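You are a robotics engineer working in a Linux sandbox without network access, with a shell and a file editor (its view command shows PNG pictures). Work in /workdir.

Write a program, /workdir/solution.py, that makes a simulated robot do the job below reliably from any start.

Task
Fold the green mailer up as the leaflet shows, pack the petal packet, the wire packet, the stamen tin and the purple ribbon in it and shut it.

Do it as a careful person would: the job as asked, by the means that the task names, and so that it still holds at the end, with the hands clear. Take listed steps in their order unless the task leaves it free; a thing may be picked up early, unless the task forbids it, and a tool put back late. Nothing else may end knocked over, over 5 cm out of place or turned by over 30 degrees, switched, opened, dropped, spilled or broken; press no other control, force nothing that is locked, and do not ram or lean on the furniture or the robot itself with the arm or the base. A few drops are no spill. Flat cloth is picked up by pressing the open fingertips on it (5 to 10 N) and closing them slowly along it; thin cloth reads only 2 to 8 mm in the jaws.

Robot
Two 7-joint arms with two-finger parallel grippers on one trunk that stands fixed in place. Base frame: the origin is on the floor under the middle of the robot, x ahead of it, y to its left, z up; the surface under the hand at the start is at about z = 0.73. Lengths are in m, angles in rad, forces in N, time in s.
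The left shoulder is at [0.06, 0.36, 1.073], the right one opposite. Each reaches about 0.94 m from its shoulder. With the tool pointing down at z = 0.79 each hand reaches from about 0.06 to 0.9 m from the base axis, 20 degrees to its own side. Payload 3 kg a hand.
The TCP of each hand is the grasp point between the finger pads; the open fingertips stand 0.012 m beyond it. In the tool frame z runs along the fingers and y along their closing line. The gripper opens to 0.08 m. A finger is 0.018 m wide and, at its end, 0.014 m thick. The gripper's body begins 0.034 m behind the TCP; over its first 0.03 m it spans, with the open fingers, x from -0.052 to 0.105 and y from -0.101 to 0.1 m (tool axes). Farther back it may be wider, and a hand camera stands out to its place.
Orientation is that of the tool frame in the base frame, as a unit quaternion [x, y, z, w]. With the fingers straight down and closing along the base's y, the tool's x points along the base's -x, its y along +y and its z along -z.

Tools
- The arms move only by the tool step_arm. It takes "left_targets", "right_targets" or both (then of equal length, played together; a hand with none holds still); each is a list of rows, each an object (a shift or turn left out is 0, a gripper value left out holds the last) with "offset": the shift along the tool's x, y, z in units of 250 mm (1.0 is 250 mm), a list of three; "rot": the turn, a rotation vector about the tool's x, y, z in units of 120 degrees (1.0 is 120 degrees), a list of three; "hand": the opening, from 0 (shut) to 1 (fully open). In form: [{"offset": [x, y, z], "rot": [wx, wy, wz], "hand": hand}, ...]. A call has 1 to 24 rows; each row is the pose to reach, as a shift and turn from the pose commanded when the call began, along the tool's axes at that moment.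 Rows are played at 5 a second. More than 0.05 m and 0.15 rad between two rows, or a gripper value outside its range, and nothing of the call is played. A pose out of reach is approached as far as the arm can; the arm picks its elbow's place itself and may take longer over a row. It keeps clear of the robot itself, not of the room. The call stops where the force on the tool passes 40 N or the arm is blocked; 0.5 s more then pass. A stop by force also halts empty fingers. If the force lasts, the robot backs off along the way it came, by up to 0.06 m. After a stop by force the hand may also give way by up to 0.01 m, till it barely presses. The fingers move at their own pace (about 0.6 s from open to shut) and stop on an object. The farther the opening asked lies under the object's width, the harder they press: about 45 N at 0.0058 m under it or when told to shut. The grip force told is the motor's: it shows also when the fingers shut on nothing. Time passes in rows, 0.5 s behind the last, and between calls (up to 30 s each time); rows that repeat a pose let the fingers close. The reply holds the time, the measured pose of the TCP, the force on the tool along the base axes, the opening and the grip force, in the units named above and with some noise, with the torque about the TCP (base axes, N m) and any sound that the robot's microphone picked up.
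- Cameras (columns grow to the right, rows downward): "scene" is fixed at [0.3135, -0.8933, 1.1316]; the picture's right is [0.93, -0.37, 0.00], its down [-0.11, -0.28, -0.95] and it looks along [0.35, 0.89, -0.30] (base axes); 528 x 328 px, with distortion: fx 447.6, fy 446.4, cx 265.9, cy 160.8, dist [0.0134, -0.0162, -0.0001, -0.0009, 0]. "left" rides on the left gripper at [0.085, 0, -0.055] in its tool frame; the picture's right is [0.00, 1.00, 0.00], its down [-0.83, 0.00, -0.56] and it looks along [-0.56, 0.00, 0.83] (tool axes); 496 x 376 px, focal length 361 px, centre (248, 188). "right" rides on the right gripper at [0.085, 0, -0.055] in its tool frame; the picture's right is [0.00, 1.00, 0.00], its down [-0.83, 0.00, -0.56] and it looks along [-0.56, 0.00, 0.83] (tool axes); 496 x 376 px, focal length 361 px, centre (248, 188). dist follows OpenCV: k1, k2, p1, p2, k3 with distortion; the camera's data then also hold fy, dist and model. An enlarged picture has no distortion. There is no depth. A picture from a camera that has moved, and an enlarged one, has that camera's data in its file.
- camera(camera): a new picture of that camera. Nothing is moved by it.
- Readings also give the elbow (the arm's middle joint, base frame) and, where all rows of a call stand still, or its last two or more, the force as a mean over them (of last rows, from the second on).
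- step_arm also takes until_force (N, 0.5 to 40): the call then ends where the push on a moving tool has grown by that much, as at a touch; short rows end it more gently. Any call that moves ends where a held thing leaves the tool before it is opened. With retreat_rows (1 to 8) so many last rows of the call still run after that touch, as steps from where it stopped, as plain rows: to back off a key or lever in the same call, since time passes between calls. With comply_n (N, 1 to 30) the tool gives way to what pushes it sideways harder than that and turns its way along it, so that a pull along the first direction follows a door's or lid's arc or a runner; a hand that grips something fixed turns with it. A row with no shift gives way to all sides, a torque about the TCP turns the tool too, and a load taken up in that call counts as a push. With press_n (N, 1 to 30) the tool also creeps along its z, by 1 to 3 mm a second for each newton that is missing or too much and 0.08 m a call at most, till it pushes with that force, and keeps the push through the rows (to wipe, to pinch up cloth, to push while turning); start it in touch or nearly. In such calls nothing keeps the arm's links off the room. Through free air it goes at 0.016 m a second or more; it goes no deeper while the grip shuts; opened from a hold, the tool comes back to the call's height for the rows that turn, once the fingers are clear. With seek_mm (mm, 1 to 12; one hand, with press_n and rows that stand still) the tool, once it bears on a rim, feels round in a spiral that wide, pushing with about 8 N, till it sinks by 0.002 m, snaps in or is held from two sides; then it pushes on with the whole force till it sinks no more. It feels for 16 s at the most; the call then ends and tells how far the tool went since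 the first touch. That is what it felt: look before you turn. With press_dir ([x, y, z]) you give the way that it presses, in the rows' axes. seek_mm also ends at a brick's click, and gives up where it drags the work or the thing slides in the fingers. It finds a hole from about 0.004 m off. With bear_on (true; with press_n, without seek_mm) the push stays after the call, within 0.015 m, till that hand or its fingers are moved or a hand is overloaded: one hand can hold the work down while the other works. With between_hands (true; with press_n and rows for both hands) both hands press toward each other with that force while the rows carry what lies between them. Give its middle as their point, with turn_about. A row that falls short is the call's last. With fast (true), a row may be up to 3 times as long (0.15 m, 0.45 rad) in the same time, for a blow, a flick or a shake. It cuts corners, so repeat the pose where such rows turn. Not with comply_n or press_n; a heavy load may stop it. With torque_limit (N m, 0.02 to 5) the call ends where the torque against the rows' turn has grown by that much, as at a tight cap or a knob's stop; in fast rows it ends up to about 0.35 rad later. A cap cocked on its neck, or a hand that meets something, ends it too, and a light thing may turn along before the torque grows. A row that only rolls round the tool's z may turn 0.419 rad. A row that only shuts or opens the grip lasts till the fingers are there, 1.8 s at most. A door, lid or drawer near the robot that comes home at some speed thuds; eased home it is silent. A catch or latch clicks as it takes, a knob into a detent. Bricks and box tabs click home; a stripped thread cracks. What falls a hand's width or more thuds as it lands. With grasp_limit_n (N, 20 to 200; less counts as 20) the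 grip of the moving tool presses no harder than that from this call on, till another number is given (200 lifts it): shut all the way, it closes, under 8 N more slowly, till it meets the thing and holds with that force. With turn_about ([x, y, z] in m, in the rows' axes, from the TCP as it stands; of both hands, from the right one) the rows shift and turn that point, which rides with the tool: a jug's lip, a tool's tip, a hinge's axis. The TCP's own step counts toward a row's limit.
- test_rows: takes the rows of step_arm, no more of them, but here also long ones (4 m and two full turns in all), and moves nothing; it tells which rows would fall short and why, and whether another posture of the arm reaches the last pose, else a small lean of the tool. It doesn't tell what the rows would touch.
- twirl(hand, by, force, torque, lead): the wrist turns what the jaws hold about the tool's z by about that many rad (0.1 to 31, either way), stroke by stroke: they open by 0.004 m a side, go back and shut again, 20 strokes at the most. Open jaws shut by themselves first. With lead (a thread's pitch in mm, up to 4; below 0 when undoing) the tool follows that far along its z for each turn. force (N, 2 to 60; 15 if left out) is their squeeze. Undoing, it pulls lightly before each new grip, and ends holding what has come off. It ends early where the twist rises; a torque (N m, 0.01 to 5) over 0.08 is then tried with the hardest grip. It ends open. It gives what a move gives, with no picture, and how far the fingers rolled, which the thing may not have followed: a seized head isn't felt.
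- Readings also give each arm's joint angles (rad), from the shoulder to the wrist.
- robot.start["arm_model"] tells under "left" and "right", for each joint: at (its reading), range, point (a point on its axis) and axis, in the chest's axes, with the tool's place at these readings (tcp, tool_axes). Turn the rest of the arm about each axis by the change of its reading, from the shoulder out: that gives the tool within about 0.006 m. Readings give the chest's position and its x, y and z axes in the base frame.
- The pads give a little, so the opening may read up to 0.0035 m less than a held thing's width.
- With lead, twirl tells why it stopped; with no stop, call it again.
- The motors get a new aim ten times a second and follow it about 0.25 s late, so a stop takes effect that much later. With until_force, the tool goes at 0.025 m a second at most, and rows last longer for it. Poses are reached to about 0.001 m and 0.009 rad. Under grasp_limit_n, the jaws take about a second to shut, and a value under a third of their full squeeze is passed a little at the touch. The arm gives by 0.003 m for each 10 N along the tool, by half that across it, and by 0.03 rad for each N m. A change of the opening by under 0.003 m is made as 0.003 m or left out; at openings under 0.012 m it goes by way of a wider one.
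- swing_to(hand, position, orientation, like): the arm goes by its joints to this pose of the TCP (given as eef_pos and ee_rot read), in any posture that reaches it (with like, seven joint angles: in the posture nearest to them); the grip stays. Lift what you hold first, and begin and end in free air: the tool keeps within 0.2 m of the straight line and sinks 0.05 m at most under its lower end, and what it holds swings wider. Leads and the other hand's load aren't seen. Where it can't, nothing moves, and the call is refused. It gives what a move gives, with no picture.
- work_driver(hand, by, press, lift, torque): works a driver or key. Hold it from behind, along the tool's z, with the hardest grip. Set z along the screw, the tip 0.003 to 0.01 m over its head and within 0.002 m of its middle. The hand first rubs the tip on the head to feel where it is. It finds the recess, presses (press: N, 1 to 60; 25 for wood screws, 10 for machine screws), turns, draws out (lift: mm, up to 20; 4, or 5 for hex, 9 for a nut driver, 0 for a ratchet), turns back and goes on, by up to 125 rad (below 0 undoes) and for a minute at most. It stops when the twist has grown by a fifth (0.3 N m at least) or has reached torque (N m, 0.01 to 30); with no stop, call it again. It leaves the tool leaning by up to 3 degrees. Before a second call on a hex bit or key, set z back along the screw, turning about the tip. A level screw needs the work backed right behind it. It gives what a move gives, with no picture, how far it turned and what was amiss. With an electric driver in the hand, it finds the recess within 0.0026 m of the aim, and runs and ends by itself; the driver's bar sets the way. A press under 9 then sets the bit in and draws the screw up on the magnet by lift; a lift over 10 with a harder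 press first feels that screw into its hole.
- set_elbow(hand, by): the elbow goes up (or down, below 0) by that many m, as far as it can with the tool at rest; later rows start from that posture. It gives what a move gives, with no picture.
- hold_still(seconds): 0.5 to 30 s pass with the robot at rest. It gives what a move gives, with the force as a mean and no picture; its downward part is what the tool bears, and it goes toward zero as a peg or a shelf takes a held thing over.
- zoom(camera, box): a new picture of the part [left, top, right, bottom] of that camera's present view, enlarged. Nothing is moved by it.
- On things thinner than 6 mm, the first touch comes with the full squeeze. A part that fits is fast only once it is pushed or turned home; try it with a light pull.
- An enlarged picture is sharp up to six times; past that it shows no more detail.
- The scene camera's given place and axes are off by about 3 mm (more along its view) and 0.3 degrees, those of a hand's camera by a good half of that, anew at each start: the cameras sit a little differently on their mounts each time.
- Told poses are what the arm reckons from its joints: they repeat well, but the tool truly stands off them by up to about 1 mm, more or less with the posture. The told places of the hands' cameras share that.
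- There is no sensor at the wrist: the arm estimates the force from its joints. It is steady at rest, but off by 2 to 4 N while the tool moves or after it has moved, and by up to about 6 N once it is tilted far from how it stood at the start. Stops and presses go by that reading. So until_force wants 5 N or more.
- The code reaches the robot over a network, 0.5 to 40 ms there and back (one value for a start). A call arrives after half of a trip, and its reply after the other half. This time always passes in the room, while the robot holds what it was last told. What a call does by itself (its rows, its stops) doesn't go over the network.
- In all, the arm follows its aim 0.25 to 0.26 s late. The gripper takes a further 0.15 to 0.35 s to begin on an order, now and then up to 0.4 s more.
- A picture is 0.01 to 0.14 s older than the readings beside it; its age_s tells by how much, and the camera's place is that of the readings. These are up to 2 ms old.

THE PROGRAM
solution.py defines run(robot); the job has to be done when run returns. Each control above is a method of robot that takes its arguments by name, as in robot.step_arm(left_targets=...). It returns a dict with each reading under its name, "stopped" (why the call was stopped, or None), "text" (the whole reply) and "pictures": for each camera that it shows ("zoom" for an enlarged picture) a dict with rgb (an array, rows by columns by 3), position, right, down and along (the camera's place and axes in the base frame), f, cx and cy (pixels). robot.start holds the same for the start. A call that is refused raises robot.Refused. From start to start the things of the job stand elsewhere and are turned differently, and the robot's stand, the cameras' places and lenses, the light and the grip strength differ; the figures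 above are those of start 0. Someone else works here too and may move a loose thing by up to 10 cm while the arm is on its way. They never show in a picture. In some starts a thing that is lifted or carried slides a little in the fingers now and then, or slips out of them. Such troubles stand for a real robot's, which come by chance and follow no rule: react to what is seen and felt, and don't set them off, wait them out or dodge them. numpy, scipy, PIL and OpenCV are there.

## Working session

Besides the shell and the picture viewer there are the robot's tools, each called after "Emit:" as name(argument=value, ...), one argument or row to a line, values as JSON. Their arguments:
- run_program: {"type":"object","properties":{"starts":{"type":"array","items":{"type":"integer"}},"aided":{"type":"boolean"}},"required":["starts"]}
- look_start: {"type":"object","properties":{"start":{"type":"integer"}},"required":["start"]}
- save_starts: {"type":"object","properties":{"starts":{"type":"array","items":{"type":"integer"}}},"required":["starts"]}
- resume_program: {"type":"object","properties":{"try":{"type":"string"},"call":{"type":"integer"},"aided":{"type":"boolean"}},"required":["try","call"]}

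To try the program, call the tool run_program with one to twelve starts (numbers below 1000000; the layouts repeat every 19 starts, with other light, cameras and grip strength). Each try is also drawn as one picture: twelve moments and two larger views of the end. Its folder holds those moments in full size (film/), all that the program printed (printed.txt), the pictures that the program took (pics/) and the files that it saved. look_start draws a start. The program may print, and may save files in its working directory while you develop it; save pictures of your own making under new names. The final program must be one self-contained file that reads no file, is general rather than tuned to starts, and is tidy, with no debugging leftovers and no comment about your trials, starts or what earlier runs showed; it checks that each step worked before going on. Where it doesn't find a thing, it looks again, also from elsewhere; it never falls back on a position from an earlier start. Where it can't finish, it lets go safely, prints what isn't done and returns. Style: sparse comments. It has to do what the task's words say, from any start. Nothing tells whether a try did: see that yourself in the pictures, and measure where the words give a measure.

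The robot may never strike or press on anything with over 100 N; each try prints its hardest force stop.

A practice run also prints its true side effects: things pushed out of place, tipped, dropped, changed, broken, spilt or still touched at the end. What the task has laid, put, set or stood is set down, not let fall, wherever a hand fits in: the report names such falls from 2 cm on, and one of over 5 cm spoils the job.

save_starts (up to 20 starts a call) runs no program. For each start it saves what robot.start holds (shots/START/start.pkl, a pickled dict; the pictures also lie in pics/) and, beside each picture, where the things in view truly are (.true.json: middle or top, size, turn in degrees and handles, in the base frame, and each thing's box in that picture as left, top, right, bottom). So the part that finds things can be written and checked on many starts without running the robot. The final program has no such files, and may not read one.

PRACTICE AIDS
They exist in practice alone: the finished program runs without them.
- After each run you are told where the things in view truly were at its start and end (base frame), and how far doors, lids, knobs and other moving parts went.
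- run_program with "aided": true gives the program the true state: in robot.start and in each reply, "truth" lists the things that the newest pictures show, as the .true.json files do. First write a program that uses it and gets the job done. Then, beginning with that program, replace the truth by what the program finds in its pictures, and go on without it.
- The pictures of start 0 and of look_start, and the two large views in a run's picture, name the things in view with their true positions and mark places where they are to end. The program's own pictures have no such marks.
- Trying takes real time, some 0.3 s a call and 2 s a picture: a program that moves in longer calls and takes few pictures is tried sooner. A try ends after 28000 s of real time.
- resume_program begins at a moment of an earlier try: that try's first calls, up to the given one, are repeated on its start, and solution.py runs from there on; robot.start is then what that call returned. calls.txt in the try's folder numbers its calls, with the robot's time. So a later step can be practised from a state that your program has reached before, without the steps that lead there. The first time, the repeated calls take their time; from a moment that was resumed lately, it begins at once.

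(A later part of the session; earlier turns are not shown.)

```bash
cd /workdir; cat dev/core.py dev/model.py
```

```text
"""Fold the green mailer, pack the four things into it and shut it.

Lengths are in mm and angles in degrees. The mailer's frame has its origin on the table under the middle of
the floor panel, u toward the lid, v to the left and z up.
"""
import re
from collections import namedtuple

import cv2
import numpy as np
from scipy import ndimage
from scipy.spatial.transform import Rotation

HANDS = ('left', 'right')
DOWN = np.diag([-1., 1., -1.])
MIRROR = np.diag([1., -1., 1.])
UP = np.array([0., 0., 1.])
CARD = 3.
TABLE = 730.
CAMERA = (85, 0, -55)
GIVE = np.array([.15, .15, .3])
SHOULDERS = {'left': np.array([60., 360., 1073.]), 'right': np.array([60., -360., 1073.])}
POSTURES = {'left': np.array([.4, 0, .1, 2.1, .3, .9, -1.2]), 'right': np.array([-.5, 0, .1, 2.2, .3, 1.1, -2.1])}

Pose = namedtuple('Pose', 'p R gap')


class Setback(Exception):
    """A step did not have its effect."""


def vec(*a):
    return np.array(a, float)


def cs(angle):
    return np.cos(np.radians(angle)), np.sin(np.radians(angle))


def turn(axis, angle):
    x, y, z = axis
    K = np.array([[0, -z, y], [z, 0, -x], [-y, x, 0.]])
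    c, s = cs(angle)
    return np.eye(3) + s * K + (1 - c) * K @ K


def attitude(yaw, back=0., left=0.):
    """Fingers down, camera toward -u, then turned by yaw and leant with the wrist toward +u and +v."""
    return turn((0, 1, 0), back) @ turn((1, 0, 0), -left) @ turn(UP, yaw) @ DOWN


def place(point, R, gap=0., spot=(0, 0, 12)):
    """The pose that brings a spot of the tool to a point."""
    return Pose(vec(*point) - R @ vec(*spot), R, gap)


def shifted(pose, *by, gap=None):
    return Pose(pose.p + vec(*by), pose.R, pose.gap if gap is None else gap)


def drawn_back(pose, by, gap=None):
    return shifted(pose, *(-by * pose.R[:, 2]), gap=gap)


def tip_corners(pose, fingers=(1, -1)):
    corners = [(x, f * (pose.gap / 2 + y), z) for f in fingers for y in (0, 13)
               for x, z in ((-9, 8), (-6, 12), (6, 12), (9, 8))]
    return pose.p + np.array(corners) @ pose.R.T


def against(pose, point, normal, fingers=(1, -1)):
    """The pose moved along a plane's normal until the fingertips just touch the plane."""
    return shifted(pose, *(-((tip_corners(pose, fingers) - point) @ normal).min() * normal))


def at_height(pose, z):
    return against(pose, z * UP, UP)


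def lean_and_yaw(R, hand):
    """Splits an attitude, with the yaw counted within the range of that hand's wrist."""
    axis = np.cross(UP, -R[:, 2])
    size = np.linalg.norm(axis)
    lean = axis * np.arctan2(size, -R[2, 2]) / max(size, 1e-9)
    flat = Rotation.from_rotvec(-lean).as_matrix() @ R @ DOWN
    middle = -80 if hand == 'left' else 70
    return lean, (np.degrees(np.arctan2(flat[1, 0], flat[0, 0])) - middle + 180) % 360 - 180 + middle


class Arms:
    """The robot's two hands, in the base frame."""

    def __init__(self, robot):
        self.robot = robot
        self.reply = robot.start
        self.sounds = []
        self.aim = {h: self.pose(h) for h in HANDS}

    def call(self, control, **arguments):
        reply = getattr(self.robot, control)(**arguments)
        if 'left_eef_pos' in reply:
            self.reply = reply
            self.sounds += re.findall('click|thud', ''.join(re.findall('heard: .*', reply['text'])))
        return reply

    def pose(self, hand):
        r = self.reply
        return Pose(vec(*r[hand + '_eef_pos']) * 1e3, Rotation.from_quat(r[hand + '_ee_rot']).as_matrix(),
                    r[hand + '_gripper_width'] * 1e3)

    def force(self, hand):
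        return vec(*self.reply[hand + '_contact_force'])

    def joints(self, hand):
        return vec(*self.reply[hand + '_joint angles'])

    def check(self, hand, slack=9):
        if np.linalg.norm(self.aim[hand].p - self.pose(hand).p) > slack + .5 * np.linalg.norm(self.force(hand)):
            raise Setback('the %s hand fell short' % hand)

    def swing(self, hand, pose, like):
        try:
            self.call('swing_to', hand=hand, position=(pose.p / 1e3).tolist(),
                      orientation=Rotation.from_matrix(pose.R).as_quat().tolist(), like=like.tolist())
        except self.robot.Refused:
            return
        self.aim[hand] = pose

    def settle(self, hand):
        """Takes up a difference between a free hand's aim and its place, such as a stop leaves."""
        self.check(hand)
        aim, pose = self.aim[hand], self.pose(hand)
        if np.linalg.norm(aim.p - pose.p) > 1.6 or Rotation.from_matrix(aim.R.T @ pose.R).magnitude() > .012:
            self.aim[hand] = pose._replace(gap=aim.gap)

    def wait(self, seconds):
        self.call('hold_still', seconds=seconds)

    def rows(self, hand, way, step):
        rows, last = [], self.aim[hand]
        for pose in way:
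            (lean0, yaw0), (lean1, yaw1) = lean_and_yaw(last.R, hand), lean_and_yaw(pose.R, hand)
            angle = np.hypot(np.degrees(np.linalg.norm(lean1 - lean0)), yaw1 - yaw0)
            n = max(1, int(np.ceil(max(np.linalg.norm(pose.p - last.p) / step, angle / 8) - .01)))
            for t in np.arange(1, n + 1) / n:
                R = Rotation.from_rotvec(lean0 + t * (lean1 - lean0)).as_matrix() @ turn(UP, yaw0 + t * (yaw1 - yaw0))
                rows.append(Pose(last.p + t * (pose.p - last.p), R @ DOWN, last.gap + t * (pose.gap - last.gap)))
            last = pose
        return rows

    def move(self, ways, step=45., slips=False, exact=True, **options):
        """Plays each hand's list of poses; raises Setback where a hand is stopped or falls far short."""
        hitches = 0
        while any(ways.values()):
            plan = {h: self.rows(h, way, step) for h, way in ways.items()}
            n = max(map(len, plan.values()))
            plan = {h: rows + rows[-1:] * (n - len(rows)) for h, rows in plan.items()}
            targets = {}
            for h, rows in plan.items():
                p, R, _ = self.aim[h]
                targets[h + '_targets'] = [
                    {'offset': (R.T @ (row.p - p) / 250).tolist(),
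                     'rot': (np.degrees(Rotation.from_matrix(R.T @ row.R).as_rotvec()) / 120).tolist(),
                     'hand': float(np.clip(row.gap / 80, 0, 1))} for row in rows[:22]]
            reply = self.call('step_arm', **targets, **options)
            stopped, short = reply['stopped'], dict(re.findall(r'(\w+) hand out of reach.*?row (\d+)', reply['text']))
            row = re.search(r'row (\d+)', stopped or '')
            played = min(n, 22, *map(int, short.values()), int(row[1]) if row else n)
            for h, rows in plan.items():
                self.aim[h] = rows[played - 1]
                if exact and not stopped:
                    self.check(h, 25 if h in short else 9)
            for h in short:
                p, R, _ = self.pose(h)
                self.aim[h] = Pose(p - R @ (GIVE * (self.force(h) @ R)), R, self.aim[h].gap)
            if stopped:
                for h in HANDS if 'now the measured' in stopped else plan:
                    self.aim[h] = self.pose(h)._replace(gap=self.aim[h].gap)
                hitches += 1
                if not slips or 'held thing left' not in stopped or hitches > 5:
                    raise Setback('a hand was stopped: ' + stopped[:90])
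                played -= 1
            ways = {h: rows[played:] for h, rows in plan.items()}

EAR = [(59.5, 92.5), (112, 92.5), (111, 119), (96.5, 145), (64, 145), (59.5, 140)]
WING = [(117.5, 84.5), (217.5, 84.5), (200.5, 133.5), (164, 133.5), (143, 121), (127, 108), (119, 95)]
TUCK = [(224, -80), (254, -80), (265, -77), (273, -69), (276, -58), (276, 58), (273, 69), (265, 77), (254, 80),
        (224, 80)]
INNER = [(-54, 160.5), (54, 160.5), (50.5, 217), (-50.5, 217)]
Panel = namedtuple('Panel', 'parent hinge outward outline')
Item = namedtuple('Item', 'hue size berth roll pitch')
ITEMS = {'petal packet': Item(354, (70, 45, 18), (-2, -50), 20, 8),
         'wire packet': Item(217, (85, 26, 17), (0, 52), -10, 8),
         'stamen tin': Item(48, (43, 43, 18), (17, 14), 0, 17),
         'purple ribbon': Item(265, (40, 40, 18), (-26, -2), 0, 8)}


def oblong(u0, u1, v0, v1):
    return [(u0, v0), (u1, v0), (u1, v1), (u0, v1)]


def blank_panels():
    panels = {'floor': (None, 0, (1, 0), oblong(-56.5, 56.5, -96, 96)),
              'front': ('floor', 56.5, (-1, 0), oblong(-114.5, -56.5, -92.5, 92.5)),
              'back': ('floor', 56.5, (1, 0), oblong(56.5, 114.5, -92.5, 92.5)),
              'lid': ('back', 114.5, (1, 0), oblong(114.5, 224, -84.5, 84.5)),
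              'tuck': ('lid', 224, (1, 0), TUCK)}
    for side, s in zip(HANDS, (1, -1)):
        for name, parent, hinge, outline in (
                ('front ear', 'front', 92.5, [(-u, v) for u, v in EAR]), ('back ear', 'back', 92.5, EAR),
                ('wing', 'lid', 84.5, WING), ('outer', 'floor', 96, oblong(-58, 58, 96, 154)),
                ('top', side + ' outer', 154, oblong(-54, 54, 154, 160.5)), ('inner', side + ' top', 160.5, INNER)):
            panels[side + ' ' + name] = (parent, hinge, (0, s), [(u, v * s) for u, v in outline])
    return {name: Panel(parent, hinge, vec(*out, 0), np.array(outline, float))
            for name, (parent, hinge, out, outline) in panels.items()}


PANELS = blank_panels()


def panel_frames(folds):
    """For each panel, the turn and shift that take its flat (u, v, 0) to the mailer's frame."""
    frames = {'floor': (np.eye(3), CARD / 2 * UP)}
    for name, panel in PANELS.items():
        if panel.parent:
            R0, t0 = frames[panel.parent]
            R = turn(np.cross(panel.outward, UP), folds.get(name, 0))
            hinge = panel.hinge * panel.outward
            frames[name] = R0 @ R, t0 + R0 @ (hinge - R @ hinge)
    return frames


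def on_panel(name, folds, u, v, inward=0.):
    """A point of a panel, and the normal of the panel's outer face."""
    R, t = panel_frames(folds)[name]
    return R @ vec(u, v, inward) + t, -R[:, 2]
```

```bash
cd /workdir; cat dev/job.py
```

```text
class Job:
    """Strokes are written for the right hand working and the left one holding; side mirrors them."""

    def __init__(self, robot):
        self.arms = Arms(robot)
        self.box = Mailer((480, -180, TABLE), 0)
        self.mounts = {hand: np.zeros(6) for hand in HANDS}
        self.side = 'right'

    def hand(self, role):
        return self.side if role == 'work' else HANDS[self.side == 'left']

    def flip(self):
        return MIRROR if self.side == 'left' else np.eye(3)

    def to_base(self, pose):
        F, A = self.flip(), self.box.axes
        return Pose(self.box.origin + A @ F @ pose.p, A @ F @ pose.R @ F, pose.gap)

    def to_box(self, pose):
        F, A = self.flip(), self.box.axes
        return Pose(F @ A.T @ (pose.p - self.box.origin), F @ A.T @ pose.R @ F, pose.gap)

    def where(self, role):
        return self.to_box(self.arms.pose(self.hand(role)))

    def aim(self, role):
        return self.to_box(self.arms.aim[self.hand(role)])

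    def force(self, role):
        return self.flip() @ self.box.axes.T @ self.arms.force(self.hand(role))

    def go(self, step=45., work=None, hold=None, **options):
        self.arms.move({self.hand(role): [self.to_base(p) for p in way]
                        for role, way in (('work', work), ('hold', hold)) if way}, step, **options)

    def over(self, role, pose, height):
        """A way to a pose that crosses at no less than a height."""
        now = self.aim(role)
        return [shifted(now, 0, 0, max(0, height - now.p[2])), shifted(pose, 0, 0, max(0, height - pose.p[2])), pose]

    def around(self, role, pose, height=100):
        """A way to a pose on which the hand turns well in front of the raised lid."""
        way = self.over(role, pose, height)
        return way[:1] + [shifted(p, min(0, -72 - p.p[0]), 0, 0) for p in way[:2]] + way[1:]

    def downward(self, role):
        """The way to aim so that a pressing arm pushes straight down: it spreads away from its shoulder."""
        hand = self.hand(role)
        inward = (SHOULDERS[hand] - self.arms.aim[hand].p) * (1, 1, 0)
        return self.flip() @ self.box.axes.T @ (.38 * inward / np.linalg.norm(inward) - UP)

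    def press(self, role, force, reach=20, way=None, **options):
        """Lowers a hand by small steps until it meets this much more force."""
        before, way, gone = self.force(role)[2], self.downward(role) if way is None else way, 0.
        while gone < reach:
            missing = force + before - self.force(role)[2]
            if missing < .15 * force:
                return
            step = max(1.5, missing / 2.8)
            self.go(2., **{role: [shifted(self.aim(role), *(step * way))]}, **options)
            gone += step
        raise Setback('the %s hand met nothing' % self.hand(role))

    def pin(self, role, pose, force=20):
        self.go(**{role: self.over(role, pose, 120)})
        self.go(25., **{role: [shifted(at_height(pose, CARD + z), *(-3 * (self.downward(role) + UP))) for z in (12, 4)]})
        self.press(role, force)

    def let_up(self, role):
        self.go(**{role: [shifted(self.aim(role), *(-8 * self.downward(role))), shifted(self.aim(role), 0, 0, 25)]})

    def view(self, hand):
        return View(self.arms.call('camera', camera=hand)['pictures'][hand], self.mounts[hand])

    def watching(self, hand):
        """The pose from which a hand sees the whole mailer from its own side."""
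        s, (x, y, _) = 1 if hand == 'left' else -1, self.box.origin
        return place((np.clip(x + 40, 440, 620), y + 340 * s, TABLE + 330), attitude(-90 * s, 0, 16.5 * s), 80, CAMERA)

    def stand_by(self, *hands):
        """Takes the hands up to their watching poses, and unwinds an arm that has twisted itself on the way."""
        arms = self.arms
        arms.move({h: [shifted(arms.aim[h], 0, 0, max(0, TABLE + 250 - arms.aim[h].p[2]))] + [self.watching(h)] * 2
                   for h in hands}, exact=False)
        for hand in hands:
            if abs(arms.joints(hand) - POSTURES[hand])[[2, 4]].max() > .45 and arms.pose(hand).p[2] > TABLE + 180:
                arms.swing(hand, self.watching(hand), POSTURES[hand])
            arms.settle(hand)

    def pinch_up_front(self, first=7, then=11):
        """One finger pins the floor, the other grips the front edge, and the hand rolls back on its heel."""
        self.side = 'left' if np.linalg.norm((self.box.origin - SHOULDERS['left'])[:2]) < 740 else 'right'
        gap, v = 65, -40

        def before_edge(u, z):
            return at_height(place((u, v, 0), attitude(90, -2.4), gap, (0, gap / 2, 12)), z)

        self.go(work=self.over('work', before_edge(-121, 25), 120) + [before_edge(-121, 4)])
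        self.press('work', 5, 10)
        level = tip_corners(self.where('work'), (-1,))[:, 2].min() - CARD
        self.go(1.5, work=[before_edge(-119, level + .6), before_edge(-112.8, level + .6)])
        way, depth, before = self.downward('work'), 6, self.force('work')[2]

        def rolled(angle, squeeze):
            heel = vec(gap - 99.8, v, level) + (depth + np.interp(angle, (-1.1, 7, 29), (0, 1.3, 2.5))) * way
            return place(heel, attitude(90, angle), gap - squeeze, (0, -gap / 2 - 13, 12))

        self.go(1.3, work=[rolled(-1.1, 0)])
        depth += np.clip((22 + before - self.force('work')[2]) / 2.8, 0, 5)
        self.go(1.3, work=[rolled(-1.1, 0)])
        self.go(work=[rolled(-1.1, first)], grasp_limit_n=20)
        self.go(work=[rolled(a, first if a < 11 else then) for a in (3, 7, 11, 15, 20, 25, 29)])
        self.arms.wait(4)
        last = shifted(rolled(29, then), *(-depth * (way + UP)))
        self.go(work=[shifted(last, *(max(0, depth - z) * (way + UP) + z * UP)) for z in (3, 6, 9, 12, 18)]
                + [shifted(last, -8, 0, 26, gap=80)] * 4
                + [shifted(last, -20, 0, 55, gap=80)])
        self.go(work=[self.aim('work')], grasp_limit_n=200)

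    def overfold_front(self, top=150):
        self.side = 'right' if self.box.heading > 12 else 'left'
        R, gap, spot = attitude(90, 1.5, -22), 30, (0, -28, 12)

        def on_edge(angle):
            point, _ = on_panel('front', {'front': angle}, -113, -74, -1.5)
            return at_height(place(point, R, gap, spot), max(point[2] - 12, 2))

        def on_face(angle):
            point, normal = on_panel('front', {'front': angle}, -105, -74, -1.5)
            return against(place(point, R, gap, spot), point, normal)

        start = min(self.box.folds['front'], 82)
        ready = shifted(on_edge(start), -10, 0, 0)
        self.go(work=self.over('work', shifted(ready, 0, 0, 15), 90))
        self.pin('hold', place((15, 58, 70), attitude(0, 10), 80))
        self.go(8., work=[ready])
        self.go(work=[on_edge(a) for a in np.arange(start, 90, 8)] + [on_face(a) for a in range(90, top + 1, 10)],
                exact=False)
        self.arms.wait(5)
        self.go(work=[on_face(a) for a in np.linspace(top - 15, .4 * top, 6)] + [shifted(on_face(.4 * top), -5, 0, 55)],
                exact=False)
        self.let_up('hold')

    @staticmethod
    def on_front_wall(angle, gap=0., v=72, lean=15):
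        """The holding hand's grip on the front wall."""
        point, _ = on_panel('front', {'front': angle}, -90 - lean * .4, v)
        return place(point, attitude(-90, angle - 90, lean), gap, (0, 0, 0))

    def grip_front(self, angle, gap=44, **where):
        grip = self.on_front_wall(angle, gap, **where)
        self.go(hold=self.around('hold', drawn_back(grip, 45)) + [grip])
        self.go(hold=[grip._replace(gap=0)], grasp_limit_n=200)
        if not 1 < self.arms.pose(self.hand('hold')).gap < 5:
            raise Setback('the front wall is not in the jaws')

    def release_front(self, gap=40):
        grip = self.aim('hold')._replace(gap=gap)
        self.go(hold=[grip])
        self.go(hold=[drawn_back(grip, 55)])

    def crease_back(self):
        """The lid is pinned to the table while the floor is swung over it by the front wall."""
        def swung(angle):
            c, s = cs(angle)
            return shifted(self.on_front_wall(max(82, angle - 6)), 113 * (1 - c), 0, 114 * s)

        self.pin('work', place((150, -66, 70), attitude(180, 12, -20)))
        self.go(hold=[swung(a) for a in range(0, 109, 6)])
        self.arms.wait(8)
        self.go(hold=[swung(a) for a in range(100, 59, -8)])
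        self.let_up('work')
        self.stand_by(self.side)
        self.go(hold=[swung(a) for a in (52, 42, 32, 22, 12, 5, 0)] + [self.on_front_wall(65)])

    def overfold_back(self):
        self.side = 'right'
        v = 10

        def on_face(angle):
            point, normal = on_panel('back', {'back': angle}, 106.5, v, -1.5)
            return against(place(point, attitude(180, max(0, 128 - angle)), 0, (-7, 0, 11)), point, normal)

        u, _, z = on_panel('tuck', self.box.folds, 276, 0)[0]
        u = max(u, 110)
        self.pin('hold', place((0, 178, 70), attitude(-90, 0, 15), 80))
        self.go(work=self.over('work', place((u + 65, v, z + 25), attitude(180)), z + 45))
        self.go(20., work=[place((u + 62, v, z - 75), attitude(180)), place((175, v, 80), attitude(180, 8)),
                           place((120, v, 52), attitude(180, 25))]
                + [on_face(a) for a in (88, 96, 104, 112, 120, 128, 136, 142, 147, 151, 154)])
        for angle in (157, 160, 163, 166):
            self.arms.wait(1.5)
            if self.force('work')[2] < 24:
                self.go(work=[on_face(angle)])
        self.arms.wait(10)
        self.go(work=[on_face(a) for a in range(158, 87, -7)] + [place((125, v, 52), attitude(180, 28)),
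                place((170, v, 80), attitude(180, 8)), place((170, v, 250), attitude(180))])
        self.let_up('hold')

    def shift_box(self, origin):
        """Slides the mailer by the front wall and squares it up: sideways first, then forward or back."""
        grip, start, way = self.on_front_wall(85), (self.box.origin.copy(), self.box.heading), []
        for t in .5 - .5 * np.cos(np.linspace(0, np.pi, 20)):
            self.box.origin = start[0] + (origin - start[0]) * (t * t, t * (2 - t), 0)
            self.box.heading = start[1] * (1 - t)
            way.append(self.to_base(shifted(grip, 0, 0, 2 * np.sin(np.pi * t))))
        self.arms.move({self.hand('hold'): way}, 20)

    def fold_back_ear(self):
        def on_ear(angle, lower=0):
            point, normal = on_panel('right back ear', {'back': back, 'right back ear': angle}, 81 - lower,
                                     np.interp(angle, (-40, -10), (-136, -131)), -1.5)
            R = turn(UP, -np.clip(angle, 0, 90)) @ attitude(90, np.interp(angle, (-30, -5), (-8, 0)),
                                                            -np.interp(angle, (53, 88, 150), (38, 23, 28)))
            gap = np.interp(angle, (-30, 0, 35), (0, 34, 80))
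            return against(place(point, R, gap, (0, gap / 2 + 13, 10)), point, normal, (1,))

        back, start = self.box.folds['back'], min(self.box.folds[self.side + ' back ear'], 40) - 16
        self.go(work=self.over('work', drawn_back(on_ear(start), 60), 100) + [on_ear(start)])
        self.go(work=[on_ear(a) for a in np.linspace(start, 125, 17)[1:]]
                + [on_ear(a, lower) for a, lower in ((134, 2), (142, 4), (149, 6), (154, 8))], slips=True, exact=False)
        self.go(work=[on_ear(155, lower) for lower in np.linspace(8, 15, 20)], exact=False)
        self.go(work=[on_ear(140, 12)] + [on_ear(a) for a in (120, 100, 80, 65)] + [shifted(on_ear(65), 0, -20, 65)])

    def fold_front_ear(self):
        def on_ear(angle):
            point, normal = on_panel('right front ear', {'front': 88, 'right front ear': angle}, -78, -134, -1.5)
            return against(place(point, attitude(0), 80, (0, 46.5, 12)), point, normal, (1,))

        self.go(work=self.over('work', on_ear(-25), 90))
        self.go(work=[on_ear(a) for a in range(-10, 147, 12)])
        self.arms.wait(6)
        self.go(work=[on_ear(a) for a in (130, 110, 90, 65)] + [shifted(on_ear(65), 0, -20, 65)])

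    def raise_side(self, far):
        """The box is tipped to get a finger under the side, which is then rolled over the ears and pinched home."""
        def tipped(pose, angle):
            X, pivot = turn((1, 0, 0), -angle), vec(0, far, 0)
            return Pose(pivot + X @ (pose.p - pivot), X @ pose.R, pose.gap)

        def under_edge(outer, tip=0.):
            point, _ = on_panel('right inner', {'right outer': outer}, -8, -217, -1.5)
            return place(tipped(Pose(point, DOWN, 0), tip).p, attitude(0, 0, -30), 0, (0, 13, 0))

        def on_face(outer):
            point, normal = on_panel('right inner', {'right outer': outer}, -8, -204.5, -1.5)
            return against(place(point, attitude(0, 0, -30), 0, (0, 13, 12)), point, normal, (1,))

        grip, tip = self.on_front_wall(88), np.degrees(70 / (217 + far))
        below = shifted(under_edge(0, tip), 0, 0, -16)
        self.go(work=self.over('work', shifted(below, 0, -25, 0), 100))
        self.go(8., hold=[tipped(grip, tip * t) for t in (.2, .4, .6, .8, 1)])
        self.go(10., work=[below, under_edge(0, tip)])
        steps = np.linspace(0, 1, 8)[1:]
        self.go(work=[under_edge(36 * t, tip * (1 - t)) for t in steps], hold=[tipped(grip, tip * (1 - t)) for t in steps])
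        self.go(work=[under_edge(a) for a in (42, 48, 54)] + [on_face(a) for a in range(60, 91, 6)])

    def lock_side(self):
        """The inner wall is rolled over the ears and, between the loose jaws, pressed home with the palm."""
        def rolled(roll):
            top = min(.8 * roll, 75)
            folds = {'right outer': 90, 'right top': top, 'right inner': roll - top}
            reach = np.interp(roll, (30, 90, 170), (204.5, 189, 200))
            point, normal = on_panel('right inner', folds, -8, -reach, -1.5)
            R = attitude(0, 0, -np.interp(roll, (0, 50, 110), (30, 25, 0)))
            gap = min(56, .75 * roll, 2 * point[1] + 194 if roll > 120 else 56)
            spot = (0, gap / 2 + np.interp(roll, (30, 90), (13, 0)), 12)
            return against(place(point, R, gap, spot), point, normal, (1,))

        self.go(work=[rolled(a) for a in range(10, 151, 10)], slips=True)
        self.seat_tabs()

    def seat_tabs(self):
        """The jaws are rocked shut round the double wall, then twisted to ease the tabs over their slots."""
        def astride(gap, rock=0., twist=0.):
            return place((-8, -98 + gap / 2, 22), attitude(-twist, 0, rock), gap, (0, 0, 4))

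        self.arms.sounds.clear()
        self.go(work=[astride(gap, 4 - gap / 6) for gap in (38, 32, 26, 22, 18)], slips=True)
        for _ in range(6):
            self.go(work=[astride(12.5, rock) for rock in (2, 0, -2, -4, -6, -6, -2)], slips=True)
            if self.where('work').gap < 14.2:
                break
        for twist in (11, 14, 17, 20, 23):
            if 'click' not in self.arms.sounds:
                self.go(work=[astride(12.5, 0, t) for t in np.linspace(0, twist, 10)], slips=True)
                self.go(work=[astride(12.5, rock, twist) for rock in (-2, -4, 0)] + [astride(12.5)], slips=True)
            self.press('work', 12, slips=True)
            self.go(work=[astride(12.5)], slips=True)
            if 'click' in self.arms.sounds:
                break
        else:
            raise Setback('the tabs did not click')
        self.go(work=[astride(12.5)._replace(gap=30)] * 2 + [shifted(astride(12.5), 0, 0, 70, gap=30)], slips=True)

    @staticmethod
    def grasp_for(item, top, yaw):
        """The left hand's pose at an item, and that pose in the item's own frame with the hand not rolled."""
        reach = (top - SHOULDERS['left'])[:2]
        bearing = np.degrees(np.arctan2(reach[1], reach[0]))
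        off = 0 if item.size[0] == item.size[1] else (yaw - bearing + 100) % 180 - 100
        lean = np.degrees(np.arcsin(np.clip((np.linalg.norm(reach) - 770) / 270, 0, .5)))
        c, s = cs(off)
        roll = np.clip(lean * s, -10, 10)
        pitch = np.clip((lean - roll * s) / max(c, .3), item.pitch, 24)
        tips, gap, A = vec(0, 0, -9 - abs(roll) / 4), item.size[1] + 26, turn(UP, bearing + off)
        return place(top + tips, A @ attitude(0, -pitch, roll), gap), place(tips, attitude(0, -pitch), 0)

    @staticmethod
    def berth_for(item, held):
        """The hand's pose for setting an item down: a packet on its inner edge, a round thing between them."""
        _, width, height = item.size
        X, edge = turn((1, 0, 0), -item.roll), vec(0, np.sign(item.roll) * width / 2, -height)
        sunk = 34 - (held.p + held.R @ vec(21, 0, -34))[2]
        offset = vec(.6 * sunk, edge[1], 5 + .5 * sunk) if item.roll else max(15, 11.5 + sunk) * UP
        return Pose(vec(*item.berth, 0) + offset + X @ (held.p - edge), X @ held.R, 0)

    def fold_tuck(self):
        """The holding hand's body stops the lid while the tuck is pushed over it."""
        def on_tuck(lid, tuck):
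            point, normal = on_panel('tuck', {'back': 89, 'lid': lid, 'tuck': tuck}, 262, -45, -1.5)
            R = attitude(90, np.interp(tuck, (0, 100), (10, -20)), -28)
            return against(place(point, R, 0, (0, 13, 12)), point, normal)

        self.go(work=self.over('work', on_tuck(-12, 0), 250))
        self.go(15., work=[on_tuck(0, 0), on_tuck(13, 0)])
        self.go(work=[on_tuck(13, a) for a in (10, 20, 30, 40, 50, 60, 70, 80, 88, 95)])
        self.arms.wait(6)
        self.go(work=[on_tuck(13 * t, 55 + 40 * t) for t in (.8, .6, .4, .2, 0)] + [shifted(on_tuck(0, 55), 0, 0, 45)])

    def fold_wing(self):
        """A level hand sweeps the wing round and squeezes it against the lid."""
        def on_wing(angle):
            point, normal = on_panel('right wing', {'back': 89, 'right wing': angle}, 178, -122, -1.5)
            gap = np.interp(angle, (45, 90), (10, 45))
            if angle > 90:
                gap = 60.5 - point[0] + np.interp(angle, (90, 140), (6, -2))
            spot = (0, -gap / 2 - np.interp(angle, (70, 110), (13, 0)), 12)
            return against(place(point, attitude(-90, 0, -80), gap, spot), point, normal, (-1,))

        ready = shifted(on_wing(0), 18, 0, 0)
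        self.go(work=[shifted(self.aim('work'), 0, -200 - self.aim('work').p[1], 0),
                      place((20, -190, 190), ready.R, ready.gap), shifted(ready, 0, -45, 0), ready])
        self.go(work=[on_wing(a) for a in (*range(0, 131, 10), 138, 145, 151, 157)], slips=True)
        self.arms.wait(8)
        self.go(work=[on_wing(a) for a in (140, 125, 110, 95, 85)] + [shifted(on_wing(85), 0, -45, 0)], slips=True)

    def steady_box(self):
        """The holding hand bears on the top of its side wall, clear of the lid's way."""
        above = place((0, 94.5, 65), attitude(90, 0, 82), 78, (-9, 0, 8))
        self.go(hold=[shifted(above, 0, 30, 30), above])
        self.press('hold', 26, 22, -UP)

    def close_lid(self):
        """The front finger curls the tuck in behind the front wall, the rear one follows on the lid."""
        def on_tuck(lid, tuck):
            point, normal = on_panel('tuck', {'back': 89, 'lid': lid, 'tuck': tuck}, 256, -22, -1.5)
            return against(place(point, attitude(90, min(0, 49 - lid), -18), 48, (0, 24, 12)), point, normal, (1,))

        def on_lid(lid):
            point, normal = on_panel('lid', {'back': 89, 'lid': lid}, 186, -22, -1.5)
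            return against(place(point, attitude(90, -18, -18), 80, (0, -40, 12)), point, normal, (-1,))

        lid, tuck = self.box.folds['lid'], self.box.folds['tuck']
        first = on_tuck(lid, tuck)
        self.go(work=[shifted(self.aim('work'), 0, -60, 60), place((30, -200, 240), first.R, 48),
                      shifted(first, 8, 0, 35), shifted(first, 3, 0, 5)])
        for seq in(range(0,21,5),range(25,41,5),(44,48,52,56),(59,62),(65,68),(71,)):
            self.go(work=[on_tuck(a, np.interp(a, (0, 15, 54, 64, 74), (tuck, tuck + 8, 113, 113, 101))) for a in seq], slips=True)
        self.go(8., work=[on_lid(72)], slips=True)
        self.go(work=[on_lid(a) for a in (75, 78, 81, 84, 87, 89, 91, 92)])
        self.arms.wait(8)
        self.go(10., work=[shifted(on_lid(92), 0, 0, 60)])
```

```bash
cd /workdir; cat dev/main.py dev/aid.py
```

```text
def run(robot):
    job=Job(robot); job.arms.call('camera',camera='scene'); adopt_truth(job); JOB.append(job)
    try:
        for s in STEPS:
            if type(s)==str: job.side=s; continue
            s(job); say(job,'== '+s.__name__)
    except Setback as e:
        say(job,'SETBACK %s'%e)
        for h in HANDS+('scene',): shoot(job,h)
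def snap(j):
    j.stand_by(*HANDS); p=[shoot(j,h) for h in HANDS]; dump(j,'both',p); adopt_truth(j)
def snap1(j):
    j.stand_by(j.side); p=[shoot(j,j.side),zshoot(j,j.side,(0,-100,40),240)]; dump(j,'one',p); j.box.folds.update(true_folds())
def calib(j):
    j.stand_by(*HANDS); p=[shoot(j,h) for h in HANDS]; o=j.box.origin
    far=o[0]>500
    end=place(o+((-110,0,260) if far else (190,0,300)),attitude(0 if far else 180),80,(0,0,0))
    j.arms.move({'right':[end]*3,'left':[place((520,220,1060),attitude(0),80,(0,0,0))]*3}); p+=[shoot(j,'right'),shoot(j,'left')]
    side=place((max(o[0]+40,440),o[1]-200,990),attitude(90),80,(0,0,0))
    j.arms.move({'right':[side]*3,'left':[place((max(o[0]-60,400),o[1]+200,990),attitude(-50),80,(0,0,0))]*3}); p+=[shoot(j,'right'),shoot(j,'left')]
    dump(j,'calib',p); adopt_truth(j)
def items(j):
    for n in('petal packet','wire packet','stamen tin','purple ribbon'):
        if n not in T: continue
        c=vec(*T[n]['centre'])*1e3; d=c-SHOULDERS['left']; az=np.degrees(np.arctan2(d[1],d[0]))
        R=turn(UP,az)@attitude(0,-15); P=drawn_back(place(c+(0,0,-1),R,80),70)
        j.arms.move({'left':[shifted(P,0,0,60)]+[P]*3}); dump(j,n,[shoot(j,'left')])
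PL={}
def plan(j):
    R,t=j.box.frames(); X=np.vstack([np.c_[p.outline,0*p.outline[:,0]]@R[i].T+t[i] for i,p in enumerate(PANELS.values())])
    x=max(512,X[:,0].min()+85); y=min(T[n]['centre'][1]*1e3 for n in T if 'packet' in n or 'tin' in n or 'ribbon' in n)
    PL['a']=vec(min(x,X[:,0].max()-283),np.clip(j.box.origin[1]-10,-250,-200),TABLE); PL['b']=vec(x,np.clip(y-300,-260,-220),TABLE); log(str(PL))
def hoist(j):
    j.side='right'; j.grip_front(min(j.box.folds['front'],85)); j.shift_box(PL['a']); j.crease_back(); j.release_front()
def shift(j):
    j.side='right'; j.grip_front(85); j.shift_box(PL['b']); j.go(hold=[j.on_front_wall(88)])
def side1(j): j.raise_side(220)
def side2(j): j.raise_side(97.5)
def grip(j): j.grip_front(88)
J=Job
def pinch(j):
    for k in range(9):
        sq=((7,11),(4,9),(5,12))[(k+int(j.box.heading))%3]; log('SQ %s'%(sq,))
        try: j.pinch_up_front(*sq)
        except Setback as e: say(j,'SETBACK in pinch %s'%e)
        snap(j)
        if j.box.folds['front']>=11: return
    raise Setback('no pinch')
def first_front(j): j.overfold_front(130)

def things(j):
    return {n:(vec(*T[n]['centre'][:2],T[n]['foot_top_z'][1])*1e3,T[n]['yaw']) for n in ITEMS if n in T}
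def pack(j):
    j.side='right'; A=j.arms
    A.move({'left':[place((520,220,1060),attitude(0),80,(0,0,0))]*3}); dump(j,'survey',[shoot(j,'left')])
    for n,item in ITEMS.items():
        G,held=j.grasp_for(item,*things(j)[n]); P=drawn_back(G,70)
        A.move({'left':[shifted(P,0,0,60)]+[P]*3}); dump(j,n,[shoot(j,'left')])
        G,held=j.grasp_for(item,*things(j)[n])
        A.move({'left':[drawn_back(G,25)]}); A.move({'left':[G]},10,until_force=8)
        G=G._replace(gap=0); A.move({'left':[G]},grasp_limit_n=30); A.move({'left':[shifted(G,0,0,36)]},15)
        B=j.berth_for(item,held); level=held._replace(p=vec(-30,270,62))
        j.go(30.,hold=[level]); dump(j,'boxview',[shoot(j,'right')]); adopt_truth(j)
        j.go(25.,hold=[shifted(level,0,-90,42),Pose(vec(B.p[0]-12,B.p[1],104),held.R,0),drawn_back(B,45)._replace(p=B.p+(-6,0,45))]); j.go(9.,hold=[B]); say(j,'at berth')
        B=B._replace(gap=item.size[1]+6); j.go(hold=[B]*3); j.go(hold=[drawn_back(B,20),shifted(drawn_back(B,20),-15,0,70),place((-70,0,150),attitude(0),80)])
        dump(j,'packed',[shoot(j,'left'),shoot(j,'right')]); c,h=true_pose()
        log('%s at %s tilt %s yaw %.0f'%(n,(turn(UP,-h)@(vec(*T[n]['centre'])*1e3-vec(*c,730))).round(1),T[n]['tilt'],T[n]['yaw']-h),True)
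        j.go(hold=[place((-70,270,150),attitude(0),80)])
def prep(j):
    j.side='left'; j.grip_front(89,24,v=36,lean=41)
def snapw(j): dump(j,'here',[shoot(j,h) for h in HANDS]); j.box.folds.update(true_folds())
def handover(j):
    j.side='right'; j.steady_box(); say(j,'steady'); j.side='left'; j.release_front(24); j.side='right'
def off(j):
    j.let_up('hold'); j.go(hold=[shifted(j.aim('hold'),0,60,40)]); j.arms.wait(10)
import pickle
TRUE={'front':'front wall','back':'back wall','lid':'lid','tuck':'tuck flap'}
for _s in HANDS:
    for _a,_b in(('front ear','front ear'),('back ear','back ear'),('wing','lid wing'),('outer','outer wall'),('top','wall top'),('inner','inner wall')): TRUE[_s+' '+_a]=_s+' '+_b
PIV={'front':(-56.5,0),'back':(56.5,0),'lid':(114.5,0),'tuck':(224,0)}
for _s,_g in zip(HANDS,(1,-1)):
    for _n,_p in(('front ear',(-86.2,92.5)),('back ear',(86.3,92.5)),('wing',(167.9,84.5)),('outer',(0,96)),('top',(0,154)),('inner',(0,160.5))): PIV[_s+' '+_n]=(_p[0],_p[1]*_g)
T={}; NCALL=[0]
_call=Arms.call
def _aided(self,control,**k):
    r=_call(self,control,**k); NCALL[0]+=1
    if r.get('truth') is not None:
        for t in T.values(): t['live']=False
        for t in r['truth']: T[t['name'].replace('green mailer ','')]=dict(t,live=True)
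    return r
Arms.call=_aided
def true_folds(): return {n:T[m]['now'] for n,m in TRUE.items() if m in T}
def chain(n): return n=='floor' or (T.get(TRUE[n],{}).get('live') and chain(PANELS[n].parent))
def true_pose():
    f=true_folds(); a=[(0,0)]; b=[T['green mailer']['centre'][:2]]
    for n,m in TRUE.items():
        if chain(n):
            a.append(on_panel(n,f,*PIV[n])[0][:2]); b.append(T[m]['pivot'][:2])
    a=np.array(a,float); b=np.array(b)*1e3; h=(T['green mailer']['yaw']+180)%180-90
    if len(a)>2:
        x=(a-a.mean(0))@[1,1j]; y=(b-b.mean(0))@[1,1j]; h1=np.degrees(np.angle((y*x.conj()).sum())); h=float(np.clip(h1,h-.5,h+.5))
    return b.mean(0)-turn(UP,h)[:2,:2]@a.mean(0),h
def zoom_on(job,X=(0,0,50),size=420):
    p=SCENE[0]; d=(job.box.origin+job.box.axes@vec(*X))/1e3-p['position']; z=d@p['along']
    x=p['f']*(d@p['right'])/z+p['cx']; y=p['f']*(d@p['down'])/z+p['cy']; w=min(p['f']*size/1e3/z/2,262)
    x=np.clip(x,w,528-w); y=np.clip(y,w*.62,328-w*.62)
    job.arms.call('zoom',camera='scene',box=[int(k) for k in(x-w,y-w*.62,x+w,y+w*.62)])
SCENE=[]; SEEN={}
def aided_look(job,*a,**k):
    if not SCENE:
        SCENE.append(job.arms.call('camera',camera='scene')['pictures']['scene'])
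    else: zoom_on(job)
    c,h=true_pose()
    if job.box is None: job.box=Mailer((*c,730),h)
    job.box.origin[:2]=c; job.box.heading=h; job.box.folds.update(true_folds()); say(job,'look')
def log(o,show=False):
    open('log.txt','a').write(o+'\n')
    if show or VERBOSE: print(o)
VERBOSE=False
def say(job,tag):
    r=job.arms.reply; o='[%d] %s t=%.0f'%(NCALL[0],tag,r['time_s'])
    for h in HANDS:
        if job.arms.aim[h].p[2]<TABLE+240:
            o+=' %s%s'%(h[0].upper(),(job.box.axes.T@job.arms.force(h)).round().astype(int).tolist())
            e=job.arms.pose(h).p-job.arms.aim[h].p; a=np.degrees(Rotation.from_matrix(job.arms.pose(h).R@job.arms.aim[h].R.T).magnitude())
            if np.linalg.norm(job.arms.force(h))<5 and (np.linalg.norm(e)>1.5 or a>.7): o+='e(%.1f,%.1f,%.1f|%.1f)'%(*e,a)
            if r[h+'_finger_force']>2: o+='w%.1f/%dN'%(r[h+'_gripper_width']*1e3,r[h+'_finger_force'])
    if 'green mailer' in T:
        c,h=true_pose(); d=job.box.axes.T[:2,:2]@(c-job.box.origin[:2])
        o+=' off(%.1f,%.1f,%.1f)%s '%(*d,h-job.box.heading,' tilt%d'%T['green mailer']['tilt'] if T['green mailer']['tilt'] else '')
        o+=' '.join('%s=%.0f'%(''.join(w[0] for w in n.split()) if ' ' in n else n,a) for n,a in true_folds().items() if T[TRUE[n]]['live'] and abs(a-SEEN.get(n,0))>=1.5 and not SEEN.update({n:a}))
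    f=true_folds()
    if tag.strip() in('seat_tabs','press') and f.get(job.side+' inner',0)>30:
        a=np.cumsum([f[job.side+' '+k] for k in('outer','top','inner')]); o+=' TAB %.1f/%.1f/%.1f w%.1f'%(96+cs(a)[0]@(58,6.5,59.5),a[0],a[1]-a[0],job.where('work').gap)
    log(o.replace(', ',','),tag.startswith('SETBACK'))
def heard(job): pass
STD=('time_s','left_','right_','left joints','right joints','chest ')
_call2=Arms.call
def _odd(self,control,**k):
    r=_call2(self,control,**k)
    if control=='step_arm':
        for h in HANDS:
            q=self.joints(h)
            if abs(q[4])>1.0 and h+'_targets' in k: log('    twisted '+h+str(q.round(1).tolist()))
    if control not in('camera','zoom'):
        for l in r.get('text','').split('\n'):
            if l.strip() and not l.startswith(STD+('stops so far',)): log('    > %d %s'%(NCALL[0],l[:190]))
    return r
Arms.call=_odd
def hand_zoom(job,hand,X,size):
    P=job.arms.pose(hand); X=job.box.origin+job.box.axes@vec(*X)
    d=P.R.T@(X-P.p)-vec(85,0,-55); z=d@vec(-.56,0,.83)
    x=361*d[1]/z+248; y=361*(d@vec(-.83,0,-.56))/z+188; w=min(361*size/z/2,246)
    x=np.clip(x,w,496-w); y=np.clip(y,w*.75,376-w*.75)
    job.arms.call('zoom',camera=hand,box=[int(k) for k in(x-w,y-w*.75,x+w,y+w*.75)])
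def would(job,tag,**ways):
    t={}
    for role,way in ways.items():
        h=job.hand(role); p,R,_=job.arms.aim[h]
        t[h+'_targets']=[{'offset':(R.T@(r.p-p)/250).tolist(),'rot':(np.degrees(Rotation.from_matrix(R.T@r.R).as_rotvec())/120).tolist(),'hand':float(r.gap/80)} for r in map(job.to_base,way)]
    print('would',tag,job.arms.robot.test_rows(**t)['text'][:330].replace('\n',' '))
JOB=[]
_move=Arms.move
def _logged(self,ways,*a,**k):
    import sys
    f=sys._getframe(1); names=[]
    while f and len(names)<2:
        if f.f_code.co_name not in('go','_logged','<lambda>'): names.append(f.f_code.co_name)
        f=f.f_back
    try: _move(self,ways,*a,**k)
    finally:
        if JOB and names[0] not in('stand_by',): say(JOB[0],'  '+names[0])
        elif JOB: log('    q '+' '.join(h[0]+str(self.joints(h).round(1).tolist()).replace(' ','')+'e(%.1f,%.1f,%.1f|%.2f)'%(*(self.pose(h).p-self.aim[h].p),np.degrees(Rotation.from_matrix(self.pose(h).R@self.aim[h].R.T).magnitude())) for h in ways))
Arms.move=_logged
NS=[0]
def dump(job,tag,pics):
    NS[0]+=1; c,h=true_pose() if 'green mailer' in T else (None,None)
    pickle.dump(dict(tag=tag,pics=pics,pose=(c,h),folds=true_folds(),live={n:T[m]['live'] for n,m in TRUE.items() if m in T},
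        things={n:t for n,t in T.items() if 'packet' in n or 'tin' in n or 'ribbon' in n},est=(job.box.origin.copy(),job.box.heading,dict(job.box.folds))),open('snap%02d.pkl'%NS[0],'wb'))
def shoot(job,h): return (h,job.arms.call('camera',camera=h)['pictures'][h])
def zshoot(job,h,X,size):
    P=job.arms.pose(h); X=job.box.origin+job.box.axes@job.flip()@vec(*X)
    d=P.R.T@(X-P.p)-vec(85,0,-55); z=d@vec(-.56,0,.83)
    x=361*d[1]/z+248; y=361*(d@vec(-.83,0,-.56))/z+188; w=min(361*size/z/2,246)
    x=np.clip(x,w,496-w); y=np.clip(y,w*.75,376-w*.75)
    return (h,job.arms.call('zoom',camera=h,box=[int(k) for k in(x-w,y-w*.75,x+w,y+w*.75)])['pictures']['zoom'])
def adopt_truth(job):
    c,h=true_pose(); job.box.origin[:2]=c; job.box.heading=h; job.box.folds.update(true_folds())
_swing=Arms.swing
def _lsw(self,h,*a):
    _swing(self,h,*a); log('    swung '+h+str(self.joints(h).round(1).tolist())+'e(%.1f,%.1f,%.1f|%.2f)'%(*(self.pose(h).p-self.aim[h].p),np.degrees(Rotation.from_matrix(self.pose(h).R@self.aim[h].R.T).magnitude())))
Arms.swing=_lsw
```

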